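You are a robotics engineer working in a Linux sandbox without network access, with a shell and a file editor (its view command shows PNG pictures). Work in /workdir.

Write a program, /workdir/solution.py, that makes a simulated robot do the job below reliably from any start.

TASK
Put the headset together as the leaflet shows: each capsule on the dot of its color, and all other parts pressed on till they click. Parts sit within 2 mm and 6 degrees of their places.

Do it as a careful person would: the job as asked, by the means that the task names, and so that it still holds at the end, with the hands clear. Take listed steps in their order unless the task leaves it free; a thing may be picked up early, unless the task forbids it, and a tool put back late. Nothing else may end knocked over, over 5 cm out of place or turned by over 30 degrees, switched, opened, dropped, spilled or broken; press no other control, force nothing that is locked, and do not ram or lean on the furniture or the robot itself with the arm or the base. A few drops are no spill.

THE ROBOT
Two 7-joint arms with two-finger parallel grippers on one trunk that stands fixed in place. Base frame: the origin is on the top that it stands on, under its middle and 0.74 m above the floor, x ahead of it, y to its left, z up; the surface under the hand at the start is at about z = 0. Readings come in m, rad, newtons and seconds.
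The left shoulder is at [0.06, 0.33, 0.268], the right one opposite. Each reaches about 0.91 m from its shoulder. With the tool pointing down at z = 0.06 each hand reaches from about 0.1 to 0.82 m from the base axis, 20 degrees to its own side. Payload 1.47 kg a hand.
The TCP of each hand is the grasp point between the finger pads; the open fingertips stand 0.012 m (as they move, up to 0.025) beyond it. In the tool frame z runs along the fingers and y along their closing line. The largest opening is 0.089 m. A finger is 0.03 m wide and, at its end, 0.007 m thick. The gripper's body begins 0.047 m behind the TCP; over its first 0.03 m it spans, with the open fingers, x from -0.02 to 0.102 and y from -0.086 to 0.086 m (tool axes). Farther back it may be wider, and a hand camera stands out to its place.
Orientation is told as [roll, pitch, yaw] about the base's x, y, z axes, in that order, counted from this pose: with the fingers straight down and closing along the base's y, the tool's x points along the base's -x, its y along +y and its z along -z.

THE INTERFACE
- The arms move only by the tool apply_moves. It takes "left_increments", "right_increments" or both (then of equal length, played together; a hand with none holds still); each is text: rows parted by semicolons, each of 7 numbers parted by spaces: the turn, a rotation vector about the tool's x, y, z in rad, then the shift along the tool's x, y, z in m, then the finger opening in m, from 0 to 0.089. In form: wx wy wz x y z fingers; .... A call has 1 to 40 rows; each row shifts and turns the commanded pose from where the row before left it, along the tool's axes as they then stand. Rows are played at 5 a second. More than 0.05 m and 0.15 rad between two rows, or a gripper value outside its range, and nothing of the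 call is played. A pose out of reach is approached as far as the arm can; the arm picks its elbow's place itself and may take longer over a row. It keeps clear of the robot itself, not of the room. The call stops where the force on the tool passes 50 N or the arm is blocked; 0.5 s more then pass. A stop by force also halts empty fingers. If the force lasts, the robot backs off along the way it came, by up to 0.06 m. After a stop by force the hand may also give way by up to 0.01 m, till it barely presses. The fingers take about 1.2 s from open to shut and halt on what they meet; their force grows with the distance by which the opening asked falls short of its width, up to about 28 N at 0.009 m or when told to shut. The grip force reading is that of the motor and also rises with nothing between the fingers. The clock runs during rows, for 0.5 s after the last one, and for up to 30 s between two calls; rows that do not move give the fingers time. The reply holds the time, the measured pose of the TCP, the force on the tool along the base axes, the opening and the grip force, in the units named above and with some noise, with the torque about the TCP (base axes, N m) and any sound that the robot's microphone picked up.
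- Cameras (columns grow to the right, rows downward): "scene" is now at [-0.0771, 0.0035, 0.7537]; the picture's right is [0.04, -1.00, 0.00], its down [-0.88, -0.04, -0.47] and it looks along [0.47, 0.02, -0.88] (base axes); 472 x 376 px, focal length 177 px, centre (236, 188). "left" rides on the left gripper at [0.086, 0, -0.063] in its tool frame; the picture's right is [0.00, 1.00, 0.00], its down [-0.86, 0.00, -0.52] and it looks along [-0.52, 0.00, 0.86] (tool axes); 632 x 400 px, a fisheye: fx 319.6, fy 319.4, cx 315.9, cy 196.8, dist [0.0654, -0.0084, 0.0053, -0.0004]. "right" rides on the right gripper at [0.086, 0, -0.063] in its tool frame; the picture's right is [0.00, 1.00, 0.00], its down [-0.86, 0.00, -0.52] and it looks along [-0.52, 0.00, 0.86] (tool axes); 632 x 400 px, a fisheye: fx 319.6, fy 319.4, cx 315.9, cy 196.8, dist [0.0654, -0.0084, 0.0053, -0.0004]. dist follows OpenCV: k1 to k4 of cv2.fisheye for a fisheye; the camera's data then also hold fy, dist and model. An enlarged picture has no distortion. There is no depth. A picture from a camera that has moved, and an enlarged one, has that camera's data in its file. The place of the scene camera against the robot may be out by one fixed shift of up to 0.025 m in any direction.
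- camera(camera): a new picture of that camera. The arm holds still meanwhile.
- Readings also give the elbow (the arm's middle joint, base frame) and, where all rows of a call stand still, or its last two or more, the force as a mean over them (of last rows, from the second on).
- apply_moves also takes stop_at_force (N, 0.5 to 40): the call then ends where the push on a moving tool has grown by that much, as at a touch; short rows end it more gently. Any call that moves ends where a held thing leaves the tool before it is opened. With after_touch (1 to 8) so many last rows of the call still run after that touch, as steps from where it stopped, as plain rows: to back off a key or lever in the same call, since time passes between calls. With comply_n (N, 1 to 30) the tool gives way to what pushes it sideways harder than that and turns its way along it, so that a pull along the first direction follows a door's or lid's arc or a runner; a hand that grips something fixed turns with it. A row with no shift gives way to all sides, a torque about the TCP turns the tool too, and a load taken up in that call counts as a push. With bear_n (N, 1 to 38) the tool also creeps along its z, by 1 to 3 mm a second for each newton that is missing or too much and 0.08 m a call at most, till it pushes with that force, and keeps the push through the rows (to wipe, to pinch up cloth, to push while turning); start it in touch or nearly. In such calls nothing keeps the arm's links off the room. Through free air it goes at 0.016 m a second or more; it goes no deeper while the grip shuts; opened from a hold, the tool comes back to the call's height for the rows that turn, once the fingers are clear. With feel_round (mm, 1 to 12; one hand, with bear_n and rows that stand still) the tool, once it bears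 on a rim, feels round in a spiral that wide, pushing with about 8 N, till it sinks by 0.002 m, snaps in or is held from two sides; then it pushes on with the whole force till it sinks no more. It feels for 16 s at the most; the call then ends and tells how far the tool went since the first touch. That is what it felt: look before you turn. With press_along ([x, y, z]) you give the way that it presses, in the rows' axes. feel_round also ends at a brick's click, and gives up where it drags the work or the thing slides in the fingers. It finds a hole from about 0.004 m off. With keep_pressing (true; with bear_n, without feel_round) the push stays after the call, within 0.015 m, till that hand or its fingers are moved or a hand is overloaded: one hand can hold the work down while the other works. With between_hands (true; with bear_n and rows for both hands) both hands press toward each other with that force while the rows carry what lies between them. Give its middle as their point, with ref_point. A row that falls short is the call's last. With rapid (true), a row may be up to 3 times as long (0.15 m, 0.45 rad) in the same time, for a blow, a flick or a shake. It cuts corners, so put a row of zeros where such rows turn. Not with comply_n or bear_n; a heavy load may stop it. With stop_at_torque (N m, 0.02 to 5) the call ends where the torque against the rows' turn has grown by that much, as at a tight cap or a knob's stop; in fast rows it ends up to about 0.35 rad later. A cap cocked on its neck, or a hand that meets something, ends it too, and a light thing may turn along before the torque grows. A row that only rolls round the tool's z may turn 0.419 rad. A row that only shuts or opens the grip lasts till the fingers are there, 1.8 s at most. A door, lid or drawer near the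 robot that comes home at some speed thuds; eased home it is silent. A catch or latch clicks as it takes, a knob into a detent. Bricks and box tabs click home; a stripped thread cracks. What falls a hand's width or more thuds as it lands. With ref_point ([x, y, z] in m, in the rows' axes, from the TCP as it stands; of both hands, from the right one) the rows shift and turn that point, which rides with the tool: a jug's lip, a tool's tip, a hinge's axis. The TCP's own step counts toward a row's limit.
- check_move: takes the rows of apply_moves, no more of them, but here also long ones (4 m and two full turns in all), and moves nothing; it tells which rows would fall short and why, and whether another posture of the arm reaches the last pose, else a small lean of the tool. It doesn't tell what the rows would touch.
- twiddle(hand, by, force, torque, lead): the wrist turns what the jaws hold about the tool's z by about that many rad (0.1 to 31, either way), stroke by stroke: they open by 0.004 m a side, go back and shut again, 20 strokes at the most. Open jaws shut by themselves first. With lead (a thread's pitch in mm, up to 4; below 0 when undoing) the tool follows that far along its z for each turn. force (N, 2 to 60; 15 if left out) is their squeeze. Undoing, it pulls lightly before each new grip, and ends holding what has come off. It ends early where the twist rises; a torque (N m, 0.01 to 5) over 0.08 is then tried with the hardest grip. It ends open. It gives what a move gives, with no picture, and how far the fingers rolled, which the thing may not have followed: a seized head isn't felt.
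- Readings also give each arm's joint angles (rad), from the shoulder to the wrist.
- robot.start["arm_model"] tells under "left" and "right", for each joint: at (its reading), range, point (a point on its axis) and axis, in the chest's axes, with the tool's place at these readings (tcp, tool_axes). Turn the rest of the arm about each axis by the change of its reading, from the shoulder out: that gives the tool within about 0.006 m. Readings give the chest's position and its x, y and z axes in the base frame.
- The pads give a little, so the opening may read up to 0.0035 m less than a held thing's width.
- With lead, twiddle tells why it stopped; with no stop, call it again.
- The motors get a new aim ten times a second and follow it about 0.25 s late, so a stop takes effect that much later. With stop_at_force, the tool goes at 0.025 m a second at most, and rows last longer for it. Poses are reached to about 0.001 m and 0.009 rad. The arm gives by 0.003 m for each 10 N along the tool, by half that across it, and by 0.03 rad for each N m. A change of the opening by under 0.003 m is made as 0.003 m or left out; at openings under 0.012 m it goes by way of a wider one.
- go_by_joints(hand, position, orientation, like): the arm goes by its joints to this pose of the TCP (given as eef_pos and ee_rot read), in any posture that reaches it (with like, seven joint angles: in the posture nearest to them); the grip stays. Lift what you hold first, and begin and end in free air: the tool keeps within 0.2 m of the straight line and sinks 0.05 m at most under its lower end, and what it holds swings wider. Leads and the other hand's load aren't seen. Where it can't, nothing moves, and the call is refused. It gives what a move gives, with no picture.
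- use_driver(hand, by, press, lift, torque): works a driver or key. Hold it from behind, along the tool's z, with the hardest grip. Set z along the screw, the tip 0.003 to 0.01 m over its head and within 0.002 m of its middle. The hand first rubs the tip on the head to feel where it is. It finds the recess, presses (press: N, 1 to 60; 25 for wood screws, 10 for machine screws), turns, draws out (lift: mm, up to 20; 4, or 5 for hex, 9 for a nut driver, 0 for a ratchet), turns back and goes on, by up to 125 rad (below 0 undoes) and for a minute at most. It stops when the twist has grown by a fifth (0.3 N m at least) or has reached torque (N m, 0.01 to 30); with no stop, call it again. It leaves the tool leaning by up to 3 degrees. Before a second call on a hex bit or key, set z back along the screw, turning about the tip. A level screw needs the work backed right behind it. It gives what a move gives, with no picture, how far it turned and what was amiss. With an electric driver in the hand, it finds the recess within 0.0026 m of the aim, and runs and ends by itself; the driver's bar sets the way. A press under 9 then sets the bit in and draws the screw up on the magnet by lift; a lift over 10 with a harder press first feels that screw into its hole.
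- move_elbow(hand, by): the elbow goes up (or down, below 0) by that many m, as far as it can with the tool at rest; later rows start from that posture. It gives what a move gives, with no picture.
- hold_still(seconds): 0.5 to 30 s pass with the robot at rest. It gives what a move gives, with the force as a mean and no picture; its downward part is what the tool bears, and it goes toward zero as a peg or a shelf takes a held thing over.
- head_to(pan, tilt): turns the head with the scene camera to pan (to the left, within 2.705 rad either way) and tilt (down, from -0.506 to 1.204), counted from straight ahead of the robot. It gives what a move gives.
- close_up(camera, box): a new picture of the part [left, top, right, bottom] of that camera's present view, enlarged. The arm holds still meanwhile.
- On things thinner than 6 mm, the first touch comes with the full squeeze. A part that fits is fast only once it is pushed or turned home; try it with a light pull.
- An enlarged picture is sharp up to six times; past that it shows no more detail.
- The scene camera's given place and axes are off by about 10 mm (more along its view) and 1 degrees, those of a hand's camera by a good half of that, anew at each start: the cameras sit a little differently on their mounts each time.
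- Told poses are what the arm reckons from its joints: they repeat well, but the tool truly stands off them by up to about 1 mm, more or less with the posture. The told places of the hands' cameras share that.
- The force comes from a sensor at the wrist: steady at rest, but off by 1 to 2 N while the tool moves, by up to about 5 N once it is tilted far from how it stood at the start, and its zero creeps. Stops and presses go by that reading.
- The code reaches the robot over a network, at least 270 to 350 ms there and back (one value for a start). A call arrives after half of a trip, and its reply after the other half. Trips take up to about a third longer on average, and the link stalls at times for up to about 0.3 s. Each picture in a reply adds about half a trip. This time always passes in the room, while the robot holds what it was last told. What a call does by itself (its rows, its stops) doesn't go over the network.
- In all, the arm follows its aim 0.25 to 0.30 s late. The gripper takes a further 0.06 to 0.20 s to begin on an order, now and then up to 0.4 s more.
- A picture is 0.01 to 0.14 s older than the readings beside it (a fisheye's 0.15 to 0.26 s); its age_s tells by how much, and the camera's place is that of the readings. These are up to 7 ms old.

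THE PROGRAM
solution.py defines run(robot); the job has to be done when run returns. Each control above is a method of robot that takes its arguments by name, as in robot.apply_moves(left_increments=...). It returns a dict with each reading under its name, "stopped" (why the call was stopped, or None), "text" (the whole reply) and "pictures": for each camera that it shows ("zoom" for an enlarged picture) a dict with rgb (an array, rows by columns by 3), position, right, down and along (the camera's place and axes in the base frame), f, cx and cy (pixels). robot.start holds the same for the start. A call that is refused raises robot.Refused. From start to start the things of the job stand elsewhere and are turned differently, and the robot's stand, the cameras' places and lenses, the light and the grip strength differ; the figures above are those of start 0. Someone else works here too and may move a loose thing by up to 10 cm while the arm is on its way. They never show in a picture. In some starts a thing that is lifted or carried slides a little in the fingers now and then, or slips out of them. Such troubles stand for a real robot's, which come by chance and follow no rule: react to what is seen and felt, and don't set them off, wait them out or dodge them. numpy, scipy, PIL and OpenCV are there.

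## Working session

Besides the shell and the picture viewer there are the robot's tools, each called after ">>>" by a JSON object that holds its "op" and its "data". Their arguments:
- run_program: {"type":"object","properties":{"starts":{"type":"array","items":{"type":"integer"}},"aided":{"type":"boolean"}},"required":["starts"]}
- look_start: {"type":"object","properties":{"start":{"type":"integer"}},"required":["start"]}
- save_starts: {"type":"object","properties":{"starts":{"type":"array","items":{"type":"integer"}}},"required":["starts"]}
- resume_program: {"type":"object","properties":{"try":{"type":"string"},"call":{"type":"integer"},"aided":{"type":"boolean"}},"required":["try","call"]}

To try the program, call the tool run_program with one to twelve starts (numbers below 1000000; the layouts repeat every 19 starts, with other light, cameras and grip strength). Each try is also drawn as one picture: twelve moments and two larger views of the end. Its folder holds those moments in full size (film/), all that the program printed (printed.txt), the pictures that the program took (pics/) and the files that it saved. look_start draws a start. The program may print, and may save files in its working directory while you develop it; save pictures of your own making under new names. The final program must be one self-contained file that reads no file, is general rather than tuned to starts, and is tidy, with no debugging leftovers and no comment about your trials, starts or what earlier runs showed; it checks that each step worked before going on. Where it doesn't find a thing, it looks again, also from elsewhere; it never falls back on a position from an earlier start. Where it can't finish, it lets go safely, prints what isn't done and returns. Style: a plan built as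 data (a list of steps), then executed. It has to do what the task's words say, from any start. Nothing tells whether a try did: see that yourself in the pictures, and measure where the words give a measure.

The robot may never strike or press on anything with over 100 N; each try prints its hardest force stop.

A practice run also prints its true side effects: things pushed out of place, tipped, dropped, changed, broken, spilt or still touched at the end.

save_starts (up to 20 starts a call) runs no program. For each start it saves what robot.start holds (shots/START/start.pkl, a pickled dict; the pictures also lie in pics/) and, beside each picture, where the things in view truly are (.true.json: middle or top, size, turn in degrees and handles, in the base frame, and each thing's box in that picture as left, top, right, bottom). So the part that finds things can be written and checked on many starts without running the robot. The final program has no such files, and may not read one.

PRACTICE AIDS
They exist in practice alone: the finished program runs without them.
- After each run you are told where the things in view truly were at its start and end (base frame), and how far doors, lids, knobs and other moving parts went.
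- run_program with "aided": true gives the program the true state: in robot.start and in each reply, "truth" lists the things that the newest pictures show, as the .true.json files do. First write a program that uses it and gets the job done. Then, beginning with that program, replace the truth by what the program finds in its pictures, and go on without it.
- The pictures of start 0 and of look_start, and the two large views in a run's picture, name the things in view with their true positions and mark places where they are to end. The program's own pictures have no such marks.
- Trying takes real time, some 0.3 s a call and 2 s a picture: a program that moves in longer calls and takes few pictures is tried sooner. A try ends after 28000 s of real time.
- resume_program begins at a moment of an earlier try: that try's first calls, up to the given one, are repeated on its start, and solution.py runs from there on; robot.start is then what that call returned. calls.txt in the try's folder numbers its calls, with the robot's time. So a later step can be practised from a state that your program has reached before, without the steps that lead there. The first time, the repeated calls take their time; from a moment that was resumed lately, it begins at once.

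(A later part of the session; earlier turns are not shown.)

View /tmp/m.png

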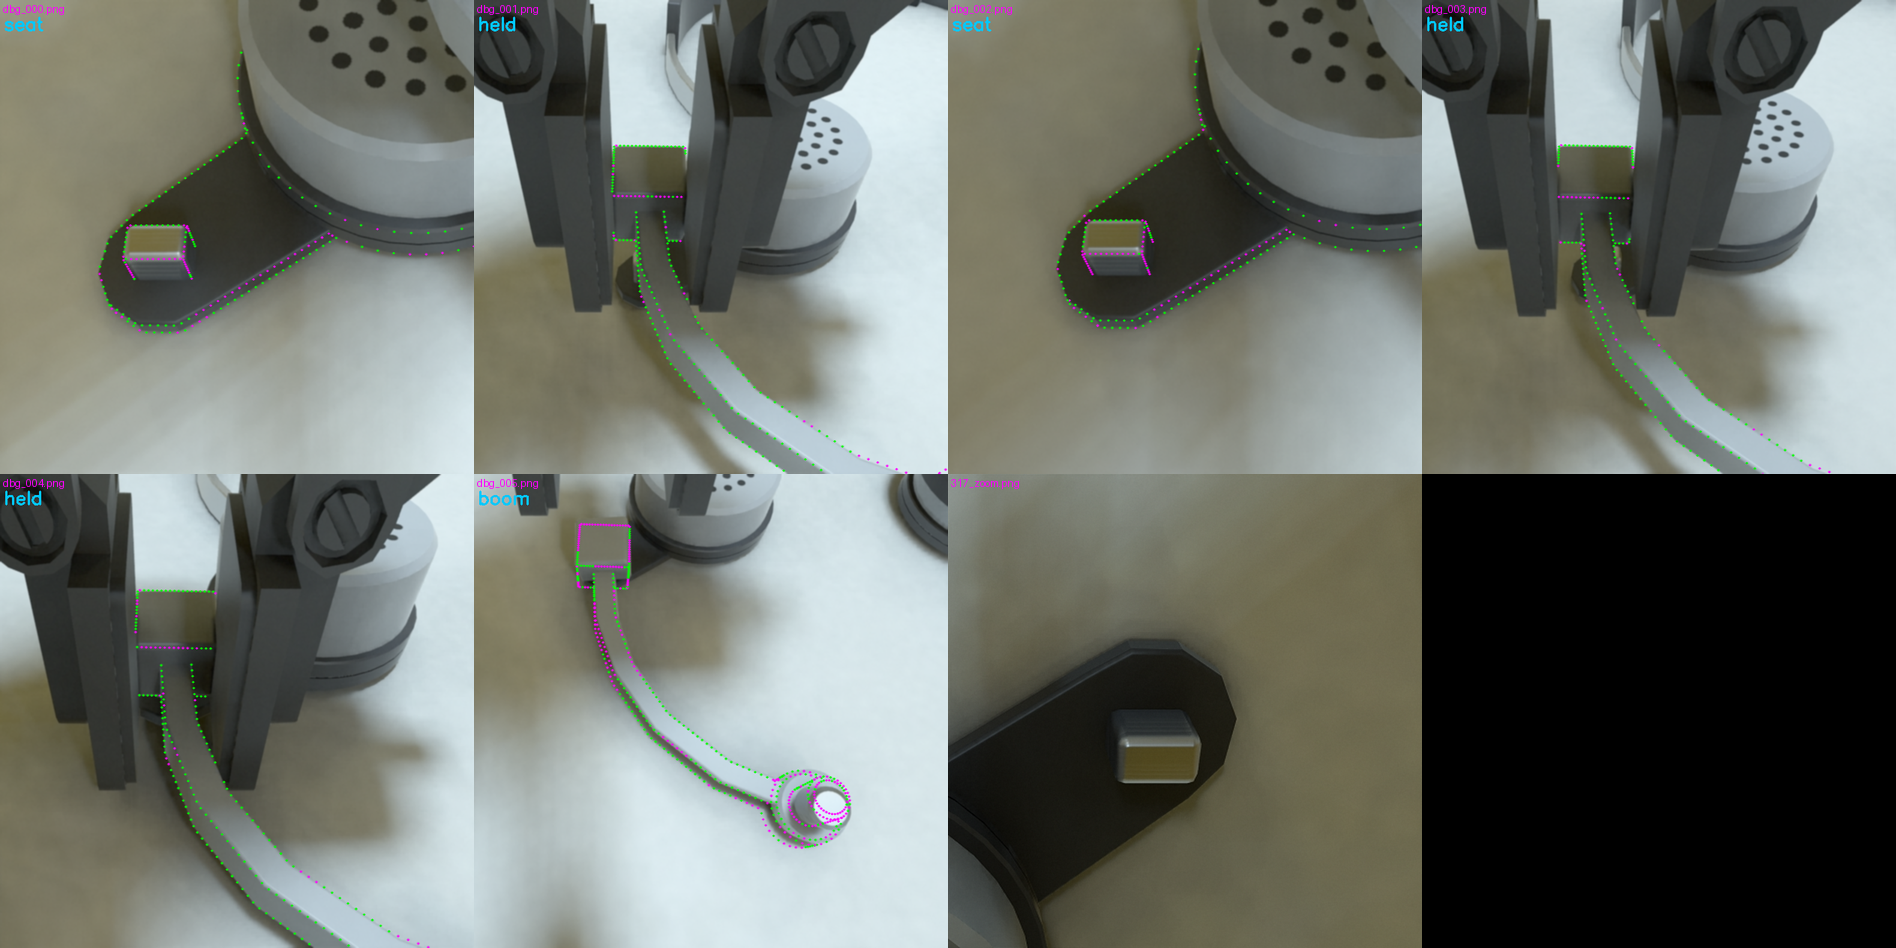

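```bash
cd /workdir; ls dev runs; cat dev/v1_geom.py dev/v2_fit.py
```

```text
dev:
bundle.py
dbg.py
edge.py
g1.py
g2.py
g3.py
g4.py
g5.py
layouts.py
lib.py
m1_arm.py
meas.py
par_all.pkl
par_frame.pkl
par_r.pkl
pm.py
shapes0.py
t1.py
v1_geom.py
v2_fit.py
x1.py
x2.py
x3.py
x4.py
x5.py

runs:
002_start1
003_start0
004_start0
006_start0
007_start0
008_start0
009_start0
010_start0
011_start0
012_start0
013_start0
import itertools
import math
from collections import namedtuple

import cv2
import numpy as np
from scipy.optimize import least_squares
from scipy.spatial.transform import Rotation

# ----------------------------------------------------------------------------
# Geometry (millimetres and radians throughout)
# ----------------------------------------------------------------------------

UP = np.array([0.0, 0.0, 1.0])


def unit(v):
    return v / (np.linalg.norm(v, axis=-1, keepdims=True) + 1e-12)


def wrap(angle):
    return (angle + np.pi) % (2 * np.pi) - np.pi


def turn(rotvec):
    return Rotation.from_rotvec(rotvec).as_matrix()


def radial(angles):
    return np.stack([np.cos(angles), np.sin(angles), np.zeros_like(angles)], -1)


def rectangle(x, y, half_x, half_y):
    return [(x - half_x, y - half_y), (x + half_x, y - half_y),
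            (x + half_x, y + half_y), (x - half_x, y + half_y)]


def strip(line, half_width):
    """The outline of a band of even width along a polyline."""
    line = np.array(line, float)
    side = unit(np.gradient(line, axis=0))[:, ::-1] * [-half_width, half_width]
    return np.vstack([line - side, (line + side)[::-1]])


def in_polygon(polygon, x, y):
    inside = np.zeros(len(x), bool)
    for (x0, y0), (x1, y1) in zip(polygon, np.roll(polygon, -1, 0)):
        if y0 != y1:
            inside ^= ((y0 > y) != (y1 > y)) & (x < x0 + (y - y0) * (x1 - x0) / (y1 - y0))
    return inside


class Pose:
    """A rigid placement: calling it maps points from its own axes outward."""

    def __init__(self, p=(0, 0, 0), R=None):
        self.p = np.array(p, float)
        self.R = np.eye(3) if R is None else R

    @staticmethod
    def level(p, yaw=0.0):
        return Pose(p, turn(UP * yaw))

    def __call__(self, points):
        return np.asarray(points, float) @ self.R.T + self.p

    def __mul__(self, other):
        return Pose(self(other.p), self.R @ other.R)

    def inverse(self):
        return Pose(-self.p @ self.R, self.R.T)

    def shifted(self, by):
        return Pose(self.p + by, self.R)

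    def nudged(self, step, axes=None):
        """Shifted by step[:3] and turned in place by step[3:], both given in `axes`."""
        axes = np.eye(3) if axes is None else axes
        return Pose(self.p + axes @ step[:3], turn(axes @ step[3:]) @ self.R)

    @property
    def yaw(self):
        return math.atan2(self.R[1, 0] - self.R[0, 1], self.R[0, 0] + self.R[1, 1])

    @property
    def tilt(self):
        return math.acos(np.clip(self.R[2, 2], -1, 1))


class Shape:
    """Solids, and sample points on the edges that they show in a picture.

    A row of `edges` holds: point, tangent, the normals of the two faces that
    meet there, and whether it is a crease (or else shows only as an outline).
    """

    def __init__(self):
        self.edges = np.zeros((0, 13))
        self.solids = []

    def _add(self, points, tangent, normal_a, normal_b, crease):
        columns = [np.broadcast_to(unit(np.asarray(v, float)), points.shape)
                   for v in (tangent, normal_a, normal_b)]
        flag = np.full((len(points), 1), float(crease))
        self.edges = np.vstack([self.edges, np.hstack([points, *columns, flag])])
        return self

    def line(self, a, b, normal_a=UP, normal_b=UP, crease=True, gap=1.5):
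        a, b = np.array(a, float), np.array(b, float)
        count = max(1, round(np.linalg.norm(b - a) / gap))
        share = (np.arange(count)[:, None] + 0.5) / count
        return self._add(a + share * (b - a), b - a, normal_a, normal_b, crease)

    def ring(self, r, z, at=(0, 0), count=72, face_a=(0, 1), face_b=(0, 1), crease=True):
        out = radial((np.arange(count) + 0.5) * 2 * np.pi / count)
        return self._add(out * r + [*at, z], np.cross(UP, out), out * face_a[0] + UP * face_a[1],
                         out * face_b[0] + UP * face_b[1], crease)

    def lathe(self, profile, at=(0, 0), smooth=(), count=72):
        """A turned solid from its counter-clockwise (radius, height) profile."""
        profile = np.array(profile, float)
        run = np.roll(profile, -1, 0) - profile
        face = unit(run[:, ::-1] * [1, -1])
        angles = np.arange(count) * 2 * np.pi / count
        for i, (r, z) in enumerate(profile):
            if r > 0:
                self.ring(r, z, at, count, face[i - 1], face[i], i not in smooth)
            if abs(run[i, 1]) > 2 and r + run[i, 0] > 0:
                levels = max(2, round(abs(run[i, 1]) / 1.5))
                facets = [radial(angles + s * np.pi / count) * face[i, 0] + UP * face[i, 1]
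                          for s in (-1, 1)]
                for share in (np.arange(levels) + 0.5) / levels:
                    side_r, side_z = profile[i] + share * run[i]
                    self._add(radial(angles) * side_r + [*at, side_z],
                              radial(angles) * run[i, 0] + UP * run[i, 1], *facets, False)
        self.solids.append((profile, np.array(at, float), None))
        return self

    def prism(self, outline, bottom, top, gap=1.5):
        """An upright solid from its counter-clockwise outline."""
        outline = np.array(outline, float)
        following = np.roll(outline, -1, 0)
        face = unit(np.cross(np.c_[following - outline, np.zeros(len(outline))], UP))
        for i, (a, b) in enumerate(zip(outline, following)):
            self.line([*a, top], [*b, top], face[i], UP, gap=gap)
            self.line([*a, bottom], [*b, bottom], face[i], -UP, gap=gap)
            self.line([*a, bottom], [*a, top], face[i - 1], face[i],
                      face[i - 1] @ face[i] < 0.6, gap)
        self.solids.append((outline, None, (bottom, top)))
        return self

    def join(self, other, at=(0, 0, 0), edges=True):
        """Takes in another shape, shifted; without its edges it only hides things."""
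        at = np.array(at, float)
        if edges:
            self.edges = np.vstack([self.edges, other.edges + np.r_[at, np.zeros(10)]])
        for polygon, axis, span in other.solids:
            if span is None:
                self.solids.append((polygon + [0, at[2]], axis + at[:2], None))
            else:
                self.solids.append((polygon + at[:2], None, np.add(span, at[2])))
        return self

    def contains(self, points):
        inside = np.zeros(points.shape[:-1], bool)
        x, y, z = np.moveaxis(points, -1, 0)
        for polygon, axis, span in self.solids:
            if span is None:
                a, b, near = np.hypot(x - axis[0], y - axis[1]) + 1e-6, z, True
            else:
                a, b, near = x, y, (z > span[0]) & (z < span[1])
            low, high = polygon.min(0), polygon.max(0)
            near = near & (a > low[0]) & (a < high[0]) & (b > low[1]) & (b < high[1])
            if near.any():
                inside[near] |= in_polygon(polygon, a[near], b[near])
        return inside

    def hides(self, points, eye, steps):
        rays = points[:, None] + unit(eye - points)[:, None] * steps[:, None]
        return self.contains(rays).any(1)

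    def seen_from(self, eye):
        """The points and tangents of the edges that show from `eye`."""
        e = self.edges
        sight = eye - e[:, :3]
        front_a, front_b = (sight * e[:, 6:9]).sum(1) > 0, (sight * e[:, 9:12]).sum(1) > 0
        e = e[(front_a ^ front_b) | (front_a & (e[:, 12] > 0))]
        lifted = e[:, :3] + 0.15 * unit(e[:, 6:9] + e[:, 9:12])
        e = e[~self.hides(lifted, eye, np.r_[0, np.geomspace(0.4, 60, 28)])]
        return e[:, :3], e[:, 3:6]


# ----------------------------------------------------------------------------
# Pictures, and fitting a shape's edges to them
# ----------------------------------------------------------------------------

def told_place(picture):
    axes = np.column_stack([picture["right"], picture["down"], picture["along"]])
    return Pose(np.array(picture["position"]) * 1000, Rotation.from_matrix(axes).as_matrix())


class View:
    """An undistorted picture; `mount` corrects the camera's told place."""

    def __init__(self, picture, mount=Pose(), blockers=()):
        self.told = told_place(picture)
        self.place = self.told * mount
        self.f, self.centre = picture["f"], np.array([picture["cx"], picture["cy"]])
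        self.blockers = list(blockers)
        self.image = cv2.GaussianBlur(picture["rgb"].astype(np.float32), (0, 0), 1.0)
        self.size = np.array(self.image.shape[1::-1])
        gradient = sum(way * cv2.Sobel(self.image, cv2.CV_32F, dx, 1 - dx) / 8
                       for way, dx in ((1, 1), (1j, 0)))
        power = (abs(gradient) ** 2).sum(2)
        level = cv2.GaussianBlur(self.image.mean(2), (0, 0), 3) + 10
        self.grain = math.sqrt(np.percentile(power, 35))
        # The edge direction as a doubled angle, with a length that saturates with contrast.
        field = (gradient ** 2).sum(2) / (power + (0.012 * level) ** 2 + (2 * self.grain) ** 2)
        self._fields = {0: np.dstack([field.real, field.imag]).astype(np.float32)}

    def project(self, points, place=None):
        place = place or self.place
        q = (points - place.p) @ place.R
        return q[..., :2] / np.maximum(q[..., 2:], 1) * self.f + self.centre

    def ray(self, pixel):
        return unit(self.place.R @ [*((pixel - self.centre) / self.f), 1])

    def within(self, pixels, margin=3):
        return ((pixels > margin) & (pixels < self.size - 1 - margin)).all(-1)

    def scale(self, point):
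        """Pixels per millimetre at a point."""
        return self.f / max((point - self.place.p) @ self.place.R[:, 2], 1)

    def field(self, blur):
        level = max(0, round(2 * math.log2(max(blur, 1e-3))))
        if level not in self._fields:
            self._fields[level] = cv2.GaussianBlur(self._fields[0], (0, 0), 2 ** (level / 2))
        return self._fields[level]

    def colour(self, points):
        pixels = np.clip(self.project(points).round().astype(int), 0, self.size - 1)
        return np.median(self.image[pixels[:, 1], pixels[:, 0]], axis=0)

    def outline(self, shape, pose):
        """The shape's edges that nothing known hides: points and tangents, in its own axes."""
        points, tangents = shape.seen_from(pose.inverse()(self.place.p))
        for blocker, place in self.blockers:
            into = place.inverse()
            free = ~blocker.hides(into(pose(points)), into(self.place.p), np.arange(0, 150, 2.5))
            points, tangents = points[free], tangents[free]
        return points, tangents

    def trace(self, points, tangents, pose):
        """Edge points in the picture, with the edges' unit normals."""
        pixels = self.project(pose(points))
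        along = unit(self.project(pose(points + 0.1 * tangents)) - pixels)
        return pixels, along[:, ::-1] * [-1, 1]

    def nearest_edges(self, pixels, normals, reach):
        """How far along each normal the likeliest edge lies, and how clear it is (0 to 1)."""
        offsets = np.arange(-reach - 1, reach + 1.01, 0.5)
        across = pixels[:, None] + normals[:, None] * offsets[:, None]
        profile = sum(cv2.remap(self.image, (across + t * normals[:, None, ::-1] * [1, -1])
                                .astype(np.float32), None, cv2.INTER_CUBIC,
                                borderMode=cv2.BORDER_REPLICATE) for t in (-2, 0, 2)) / 3
        slope = np.linalg.norm(profile[:, 2:] - profile[:, :-2], axis=2)
        floor = (0.012 * (profile[:, 1:-1].mean(2) + 10)) ** 2 + (1.5 * self.grain) ** 2
        clear = (slope ** 2 / (slope ** 2 + floor))[:, 1:-1]
        before, at, after = slope[:, :-2], slope[:, 1:-1], slope[:, 2:]
        clear = clear * ((at > before) & (at >= after))
        offsets = offsets[2:-2]
        best = (np.arange(len(pixels)), (clear * np.exp(-2 * (offsets / reach) ** 2)).argmax(1))
        bend = np.minimum((before - 2 * at + after)[best], -1e-6)
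        return offsets[best[1]] + np.clip(0.25 * (before - after)[best] / bend, -0.5, 0.5), clear[best]


def lookup(field, pixels):
    """The field's values at pixels (any leading shape), zero outside of the picture."""
    flat = pixels.reshape(-1, pixels.shape[-2], 2).astype(np.float32)
    parts = [cv2.remap(field, flat[i:i + 30000], None, cv2.INTER_LINEAR)
             for i in range(0, len(flat), 30000)]
    return np.concatenate(parts).reshape(pixels.shape)


def agreement(view, shape, pose, shifts, blur, most=260):
    """How well the picture's edges follow the shape's, at each shift of the pose."""
    points, tangents = view.outline(shape, pose)
    if len(points) < 12:
        return np.zeros(len(shifts))
    some = np.unique(np.linspace(0, len(points) - 1, most).astype(int))
    _, normals = view.trace(points[some], tangents[some], pose)
    doubled = np.c_[normals[:, 0] ** 2 - normals[:, 1] ** 2, 2 * normals.prod(1)]
    q = ((pose(points[some]) - view.place.p) @ view.place.R).astype(np.float32)
    q = q + (shifts @ view.place.R).astype(np.float32)[:, None]
    pixels = q[..., :2] * (view.f / np.maximum(q[..., 2:], 1)) + view.centre
    values = lookup(view.field(blur * view.scale(pose.p)), pixels)
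    return values.reshape(len(shifts), -1) @ doubled.ravel() / len(some)


def search(view, shape, pose, spans, step, lever, axes=None, keep=1):
    """The best poses on a grid of +-spans about `pose` (three shifts, three turns).

    `lever` is the length by which a turn's step is matched to a shift's.
    """
    axes = np.eye(3) if axes is None else axes
    pitches = [step] * 3 + [step / lever] * 3
    ticks = [np.arange(-round(span / pitch), round(span / pitch) + 1) * pitch
             for span, pitch in zip(spans, pitches)]
    shifts = np.array(list(itertools.product(*ticks[:3]))) @ axes.T
    found = []
    for rotvec in itertools.product(*ticks[3:]):
        turned = pose.nudged(np.r_[0, 0, 0, rotvec], axes)
        scores = agreement(view, shape, turned, shifts, 0.55 * step)
        for _ in range(keep):
            best = scores.argmax()
            found.append((scores[best], turned.shifted(shifts[best])))
            scores[np.linalg.norm(shifts - shifts[best], axis=1) < 2.5 * step] = -1
    return [pose for _, pose in sorted(found, key=lambda item: -item[0])[:keep]]


Fit = namedtuple("Fit", "pose quality count")


def refine(view, shape, pose, freedom, axes=None, reaches=(8, 5, 3, 2.5)):
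    """Draws the pose onto the picture's edges; `freedom` says how far each of the six may go.

    The quality is the share of the shape's edges in view that the picture bears out.
    """
    freedom = np.maximum(freedom, 1e-6)
    total = np.zeros(6)
    for reach in reaches:
        points, tangents = view.outline(shape, pose)
        pixels, normals = view.trace(points, tangents, pose)
        inside = view.within(pixels)
        if inside.sum() < 12:
            return Fit(pose, 0.0, 0)
        points, pixels, normals = points[inside], pixels[inside], normals[inside]
        offsets, clear = view.nearest_edges(pixels, normals, reach)
        slopes = np.column_stack([
            ((view.project(pose.nudged(1e-4 * e, axes)(points)) - pixels) * normals).sum(1) / 1e-4
            for e in np.eye(6)])
        step = np.zeros(6)
        for _ in range(6):
            weight = clear / (1 + ((offsets - slopes @ step) / (0.35 * reach)) ** 2) ** 2 / 4
            step = np.linalg.solve(slopes.T @ (slopes * weight[:, None]) + np.diag(freedom ** -2),
                                   slopes.T @ (weight * offsets) - total / freedom ** 2)
        pose, total = pose.nudged(step, axes), total + step
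    miss = offsets - slopes @ step
    return Fit(pose, float(np.mean(clear * np.exp(-0.5 * (miss / 0.9) ** 2))), len(points))


def locate(view, shape, guess, spans, freedom, lever, axes=None, step=2.0, tries=3):
    """Searches about a guess, from coarse to fine, and returns the best fit."""
    fits = []
    loose = np.array(spans) > 0
    for pose in search(view, shape, guess, spans, step, lever, axes, tries):
        fine = step
        while fine * view.scale(pose.p) > 5:
            fine /= 2
            pose, = search(view, shape, pose, loose * np.repeat([3 * fine, 2 * fine / lever], 3),
                           fine, lever, axes)
        fits.append(refine(view, shape, pose, freedom, axes))
    return max(fits, key=lambda fit: fit.quality)
```

```bash
cd /workdir; cat dev/shapes0.py dev/m1_arm.py dev/dbg.py; cat dev/x5.py; cat dev/lib.py dev/layouts.py; cat mont.py
```

```text
def grille_shape():
    s = Shape().lathe([(0, 0), (23.5, 0), (23.5, 15.1), (22, 16.6), (0, 16.6)])
    s.ring(1.2, 16.75, count=6)
    for k in (1, 2, 3):
        for at in radial(np.arange(6 * k) * np.pi / (3 * k)) * 4.76 * k:
            s.ring(1.2, 16.75, at[:2], count=6)
    return s
CAPSULE = Shape().lathe([(0, 0), (14, 0), (14, 15.9), (13, 16.9), (0, 16.9)]).ring(10.5, 17.05).ring(4.1, 17.05, count=36)
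GRILLE = grille_shape()
GRILLE_BODY = Shape().lathe([(0, 0), (23.5, 0), (23.5, 15.1), (22, 16.6), (0, 16.6)])
CUSHION = Shape().lathe([(24, 0), (27, 0), (28.4, 6), (28.1, 12), (25.6, 16.4), (21.5, 17), (16.9, 16.1), (15.5, 10), (24, 8)], smooth=(2, 3, 4, 5, 6))
FOAM = Shape().lathe([(0, 0), (9.5, 0), (10.2, 15.1), (8.3, 21), (5, 23.4), (0, 23.4)], smooth=(3, 4))
BOOM = (Shape().prism(rectangle(0, 0, 7.9, 7.9), 0, 12.45, 0.9)
        .prism(strip([(0, -6), (1.2, -23.06), (6.76, -39.17), (16.84, -53.59), (32.54, -65.91), (46.02, -71.26)], 3), 0.2, 8.65)
        .lathe([(0, 0), (8.5, 0), (8.5, 9), (7.5, 10), (4.5, 10), (4.5, 23), (3.5, 24), (0, 24)], (52.1, -73.7), count=36))
CUP = Shape().lathe([(0, 1.8), (25.45, 1.8), (25.45, 8.7), (20, 8.9), (20, 12.7), (18.8, 13.9), (15.45, 13.9), (14.45, 12.9), (14.45, 5.1), (0, 5.1)]).ring(11, 5.15)
LUG = (Shape().prism([(-72.2, -5.1), (-89.7, -20.15), (-92.1, -23.5), (-92.8, -28), (-90.9, -32.6), (-86.6, -35.65), (-81.45, -35.7), (-59.05, -20.6)], 0, 2.75, 1.1)
       .prism(rectangle(-84, -27, 3.8, 2.35), 2.75, 9.7, 0.7))
FRAME = Shape().join(LUG)
for x in (-50, 50):
    FRAME.join(CUP, (x, 0, 0)).prism(rectangle(x, 29.7, 7.8, 9.7), 0.8, 7.8)


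# ----------------------------------------------------------------------------
# A hand. Its pose is level when the fingers point down: z up, x away from its camera.
# ----------------------------------------------------------------------------

TOOL_AXES = np.diag([-1.0, 1.0, -1.0])
WIDEST = 89.0


def fingertips(opening):
    """How far below the grasp point the fingertips are at this opening."""
    return float(np.interp(opening, [0, 16, 28, 47, 57, 70, 89],
                           [24.4, 25.4, 25.1, 23.3, 21.7, 18.8, 12.2]))


def fingers_shape(opening):
    shape = Shape()
    for side in (-1, 1):
        shape.prism(rectangle(0, side * (opening / 2 + 5.5), 16, 6), -fingertips(opening) - 1, 40, 50)
    return shape


class Hand:
    def __init__(self, robot, side):
        self.robot, self.side = robot, side
        self.reply = robot.start
        self.aim = self.pose
        self.asked = self.opening
        self.lens = robot.camera(camera=side)["pictures"][side]
        self.camera = self.pose.inverse() * told_place(self.lens)
        self.mount = Pose()
        model = robot.start.get("arm_model", {}).get(side, {"point": [[0.06, 0.33 if side == "left" else -0.33]], "axis": [[0, 0, 1 if side == "left" else -1]]})
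        self.base = np.array(model["point"][0][:2]) * 1000
        self.wrist_sense = -np.sign(model["axis"][0][2]) if len(model["axis"]) > 1 else model["axis"][0][2]

    def reading(self, name):
        return np.array(self.reply[f"{self.side}_{name}"], float)

    @property
    def pose(self):
        return Pose(self.reading("eef_pos") * 1000,
                    Rotation.from_euler("xyz", self.reading("ee_rot")).as_matrix())

    @property
    def opening(self):
        return float(self.reading("width")) * 1000

    def rows(self, poses, opening):
        rows, at = [], self.aim
        for pose in poses:
            step = at.inverse() * pose
            numbers = [*TOOL_AXES @ Rotation.from_matrix(step.R).as_rotvec(),
                       *TOOL_AXES @ step.p / 1000, opening / 1000]
            rows.append(" ".join(f"{n:.6f}" for n in numbers))
            at = pose
        return "; ".join(rows)

    def bearing(self, point):
        return math.atan2(*(point[:2] - self.base)[::-1])

    def twist(self, pose):
        """How far the wrist is wound at a pose; 0, its middle, has the camera facing the arm's base."""
        return wrap(pose.yaw - self.bearing(pose.p) - np.pi)

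    def route(self, goals, stride=45):
        """Row poses through the goals, turning the way that keeps the wrist within its range."""
        joint = self.reading("joint angles")[6] * self.wrist_sense
        at, poses = self.aim, []
        wound = joint + wrap(self.twist(at) - joint)
        for goal in goals:
            swing = self.bearing(goal.p) - self.bearing(at.p)
            spin = wrap(goal.yaw - at.yaw)
            if abs(wound + spin - swing) > max(np.pi + 0.2, abs(wound) + 0.2):
                spin = self.twist(goal) - wound + swing
            wound += spin - swing
            leans = [Rotation.from_matrix(turn(-UP * pose.yaw) @ pose.R).as_rotvec() for pose in (at, goal)]
            count = max(1, math.ceil(np.linalg.norm(goal.p - at.p) / stride),
                        math.ceil(math.hypot(spin, np.linalg.norm(leans[1] - leans[0])) / 0.14))
            for share in np.arange(1, count + 1) / count:
                poses.append(Pose(at.p + share * (goal.p - at.p), turn(UP * (at.yaw + share * spin))
                                  @ turn(leans[0] + share * (leans[1] - leans[0]))))
            at = goal
        return poses

    def check(self, *goals, opening=70):
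        poses = self.route(goals)
        poses = poses[::-1][::math.ceil(len(poses) / 40)][::-1]
        return self.robot.check_move(**{self.side + "_increments": self.rows(poses, opening)})["text"]

    def play(self, poses, opening=None, **options):
        if opening is not None:
            self.asked = opening
        self.reply = self.robot.apply_moves(**{self.side + "_increments": self.rows(poses, self.asked)}, **options)
        self.aim = self.pose if self.reply["stopped"] or "bear_n" in options else poses[-1]
        if np.linalg.norm(self.aim.p - self.pose.p) > 2.5 + 0.7 * np.linalg.norm(self.reading("ft_force")):
            self.aim = self.pose
        extra = [l for l in self.reply["text"].split("\n") if not l.startswith(("left", "right", "chest", "head", "clock", "stops"))]
        extra += [(k, v) for k, v in self.reply.items() if not k.startswith(("left", "right", "chest", "head", "clock", "stops", "text", "stopped", "pictures", "truth"))]
        print(f"  {self.reply['clock']} {self.side} p{self.pose.p.round(1)} err{(self.pose.p - poses[-1].p).round(1)} tilt{self.pose.tilt:.3f} F{self.reading('ft_force')} T{self.reading('torque')} w{self.opening:.1f} g{self.reading('gripper_force')}", options or "", *extra)
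        return self.reply

    def move(self, *goals, opening=None, stride=40, **options):
        poses = self.route(goals, stride)
        for i in range(0, len(poses), 40):
            self.play(poses[i:i + 40], opening, **options)
        return self.reply

    def grip(self, opening):
        return self.play([self.aim], opening)

    def look(self, points, blockers=()):
        """A close-up of the points."""
        place = self.pose * self.camera * self.mount
        q = (np.array(points, float) - place.p) @ place.R
        off_axis = np.arctan2(np.hypot(q[:, 0], q[:, 1]), q[:, 2])
        bent = off_axis * (1 + sum(k * off_axis ** (2 * i + 2) for i, k in enumerate(self.lens["dist"])))
        pixels = unit(q[:, :2]) * bent[:, None] * self.lens["f"] + [self.lens["cx"], self.lens["cy"]]
        size = np.array(self.lens["rgb"].shape[1::-1])
        middle = (pixels.min(0) + pixels.max(0)) / 2
        half = np.maximum(np.ptp(pixels, axis=0) / 2, 52)
        low = np.clip(middle - half, 0, size - 100)
        high = np.clip(middle + half, low + 100, size)
        picture = self.robot.close_up(camera=self.side, box=[int(v) for v in (*low, *high)])["pictures"]["zoom"]
        return View(picture, self.mount, [(fingers_shape(self.opening), self.pose), *blockers])


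_n = itertools.count()
def show(view, items, tag=""):
    im = np.clip(255 * (view.image / 255.) ** 0.7, 0, 255).astype("u1")
    for shape, pose in items:
        pts, tan = view.outline(shape, pose)
        if not len(pts): continue
        px, nr = view.trace(pts, tan, pose)
        off, cl = view.nearest_edges(px, nr, 3)
        for p, o, c in zip(px, off, cl):
            cv2.circle(im, tuple((np.clip(p, -1e4, 1e4) * 16).round().astype(int).tolist()), 16, (0, 255, 0) if abs(o) < 1 and c > 0.4 else (255, 0, 255), -1, cv2.LINE_AA, 4)
    im = im[::-1, ::-1].copy()
    cv2.putText(im, tag, (5, 40), 0, 0.8, (0, 200, 255), 2)
    cv2.imwrite(f"dbg_{next(_n):03d}.png", im[:, :, ::-1])
np.set_printoptions(precision=2, suppress=True)


def ball(p, r): return np.array(p) + r * np.vstack([np.eye(3), -np.eye(3)])
def run(robot):
    h = Hand(robot, "left")
    h.asked = 0
    h.mount = Pose([2.84, -1.16, 13.52], turn(np.array([0.55, -0.82, -0.13]) * 0.01))
    F = Pose.level([330.3, 6, 0], -1.525)
    held = Pose.level([17.7, 0, -27.5], -np.pi / 2)
    def measure(held):
        g = h.pose * held
        v = h.look(ball(g([10, -22, 8]), 42))
        f = locate(v, BOOM, g, [3, 0, 3, 0, 0.05, 0.02], [5, 1, 5, 0.02, 0.05, 0.03], 50, h.pose.R, step=1)
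        now = h.pose.inverse() * f.pose
        print("held", held.p, "->", now.p, Rotation.from_matrix(now.R).as_euler("zyx", degrees=True), f.quality, f.count); show(v, [(BOOM, f.pose)], "held")
        return now
    def settle(goal, bias):
        for _ in range(4):
            h.move(goal.shifted(bias), stride=4)
            e = (h.pose.p - goal.p) * [1, 1, 0]
            if np.linalg.norm(e) < 0.16: break
            bias = bias - e
        return bias
    S = Shape().join(FRAME).join(GRILLE_BODY, (-50, 0, 9), False)
    def hand_for(block): return Pose.level(block.p - turn(UP * (block.yaw - held.yaw)) @ held.p, block.yaw - held.yaw)
    g = hand_for(F * Pose([-84, -27, 3]))
    h.move(g * Pose([45, -32, 45]))
    v = h.look(ball(F([-74, -18, 3]), 32), [(BOOM, h.pose * held)])
    f = locate(v, S, F, [5, 5, 0, 0, 0, 0.03], [5, 5, 0.5, 0, 0, 0.05], 60)
    print("frame", f.pose.p, f.pose.yaw, f.quality, f.count); show(v, [(S, f.pose)], "seat")
    F = f.pose
    h.move(g.shifted(UP * 40), g.shifted(UP * 20))
    held = measure(held)
    bias = np.zeros(3)
    for off in [(0, 0), (0.7, 0), (-0.7, 0), (0, 0.7), (0, -0.7), (1.4, 0), (-1.4, 0), (0, 1.4), (0, -1.4), (0, 0)]:
        goal = hand_for(F * Pose([-84 + off[0], -27 + off[1], 3]))
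        bias = settle(goal.shifted(UP * 9), bias)
        h.move(goal.shifted(bias - UP * 2), stride=0.8, stop_at_force=3)
        print("OFF", off, (F.inverse() * h.pose * held).p - [-84, -27, 0])
        h.move(Pose.level([*h.aim.p[:2], goal.p[2] + 10], h.aim.yaw), stride=4)
    h.move(g.shifted(UP * 40), g * Pose([45, -32, 45]))
    v = h.look(ball(F([-74, -18, 3]), 32), [(BOOM, h.pose * held)])
    f = locate(v, S, F, [5, 5, 0, 0, 0, 0.03], [5, 5, 0.5, 0, 0, 0.05], 60)
    print("frame", f.pose.p, f.pose.yaw, f.quality, f.count); show(v, [(S, f.pose)], "seat")
    h.look(ball(F([-84, -27, 6]), 10))
    F = f.pose
    h.move(g.shifted(UP * 40), g.shifted(UP * 20))
    held = measure(held)
    goal = hand_for(F * Pose([-84, -27, 3]))
    bias = settle(goal.shifted(UP * 9), bias)
    h.move(goal.shifted(bias - UP * 2), stride=0.8, stop_at_force=3)
    for _ in range(16):
        h.play([h.aim.shifted(-UP)] * 3)
        if "heard" in h.reply or h.reading("ft_force")[2] > 32: break
    held = measure(held)
    h.move(Pose.level([*h.aim.p[:2], h.pose.p[2]], h.aim.yaw))
    h.grip(21)
    h.move(goal.shifted(UP * 60))
    h.move(goal.shifted(UP * 60))
    g = F * Pose([-84, -27, 3])
    v = h.look(ball(g([26, -37, 8]), 62))
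    f = locate(v, BOOM, g, [3, 3, 3, 0, 0, 0.03], [5, 5, 5, 0.05, 0.05, 0.05], 50, step=1)
    print("boom", f.pose.p, Rotation.from_matrix(f.pose.R).as_euler("zyx", degrees=True), f.quality); show(v, [(BOOM, f.pose)], "boom")
import json,cv2,numpy as np
def load(path):
    j=json.load(open(path+'.json'))
    for k in('position','right','down','along','dist'):
        if k in j:j[k]=np.array(j[k])
    j['rgb']=cv2.imread(path+'.png')[:,:,::-1].copy()
    return j
def use(*files,g=None):
    g={} if g is None else g
    exec(compile(''.join(open('/workdir/dev/'+f).read() for f in files),'cat','exec'),g)
    return g
import json,numpy as np
def layout(s):
    seen={}
    for c in ('scene','left','right'):
        for t in json.load(open(f'/workdir/shots/{s}/pics/000_{c}.true.json'))['things']:
            seen.setdefault((t['name'],tuple(t['centre'])),t)
    return list(seen.values())
if __name__=='__main__':
    import matplotlib; matplotlib.use('Agg')
    import matplotlib.pyplot as plt
import sys
from PIL import Image, ImageDraw
out=sys.argv[1]; cols=int(sys.argv[2]); fs=sys.argv[3:]
rot=False; sc=1.0
if fs[0]=='-r': rot=True; fs=fs[1:]
if fs[0].startswith('-s'): sc=float(fs[0][2:]); fs=fs[1:]
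ims=[Image.open(f).convert('RGB') for f in fs]
if rot: ims=[i.rotate(180) for i in ims]
if sc!=1: ims=[i.resize((int(i.width*sc),int(i.height*sc)),Image.LANCZOS) for i in ims]
w=max(i.width for i in ims);h=max(i.height for i in ims)
W=Image.new('RGB',(w*cols,h*((len(ims)+cols-1)//cols)))
for k,i in enumerate(ims):
    ImageDraw.Draw(i).text((3,3),fs[k].split('/')[-1],fill=(255,0,255))
    W.paste(i,((k%cols)*w,(k//cols)*h))
W.save(out)
```

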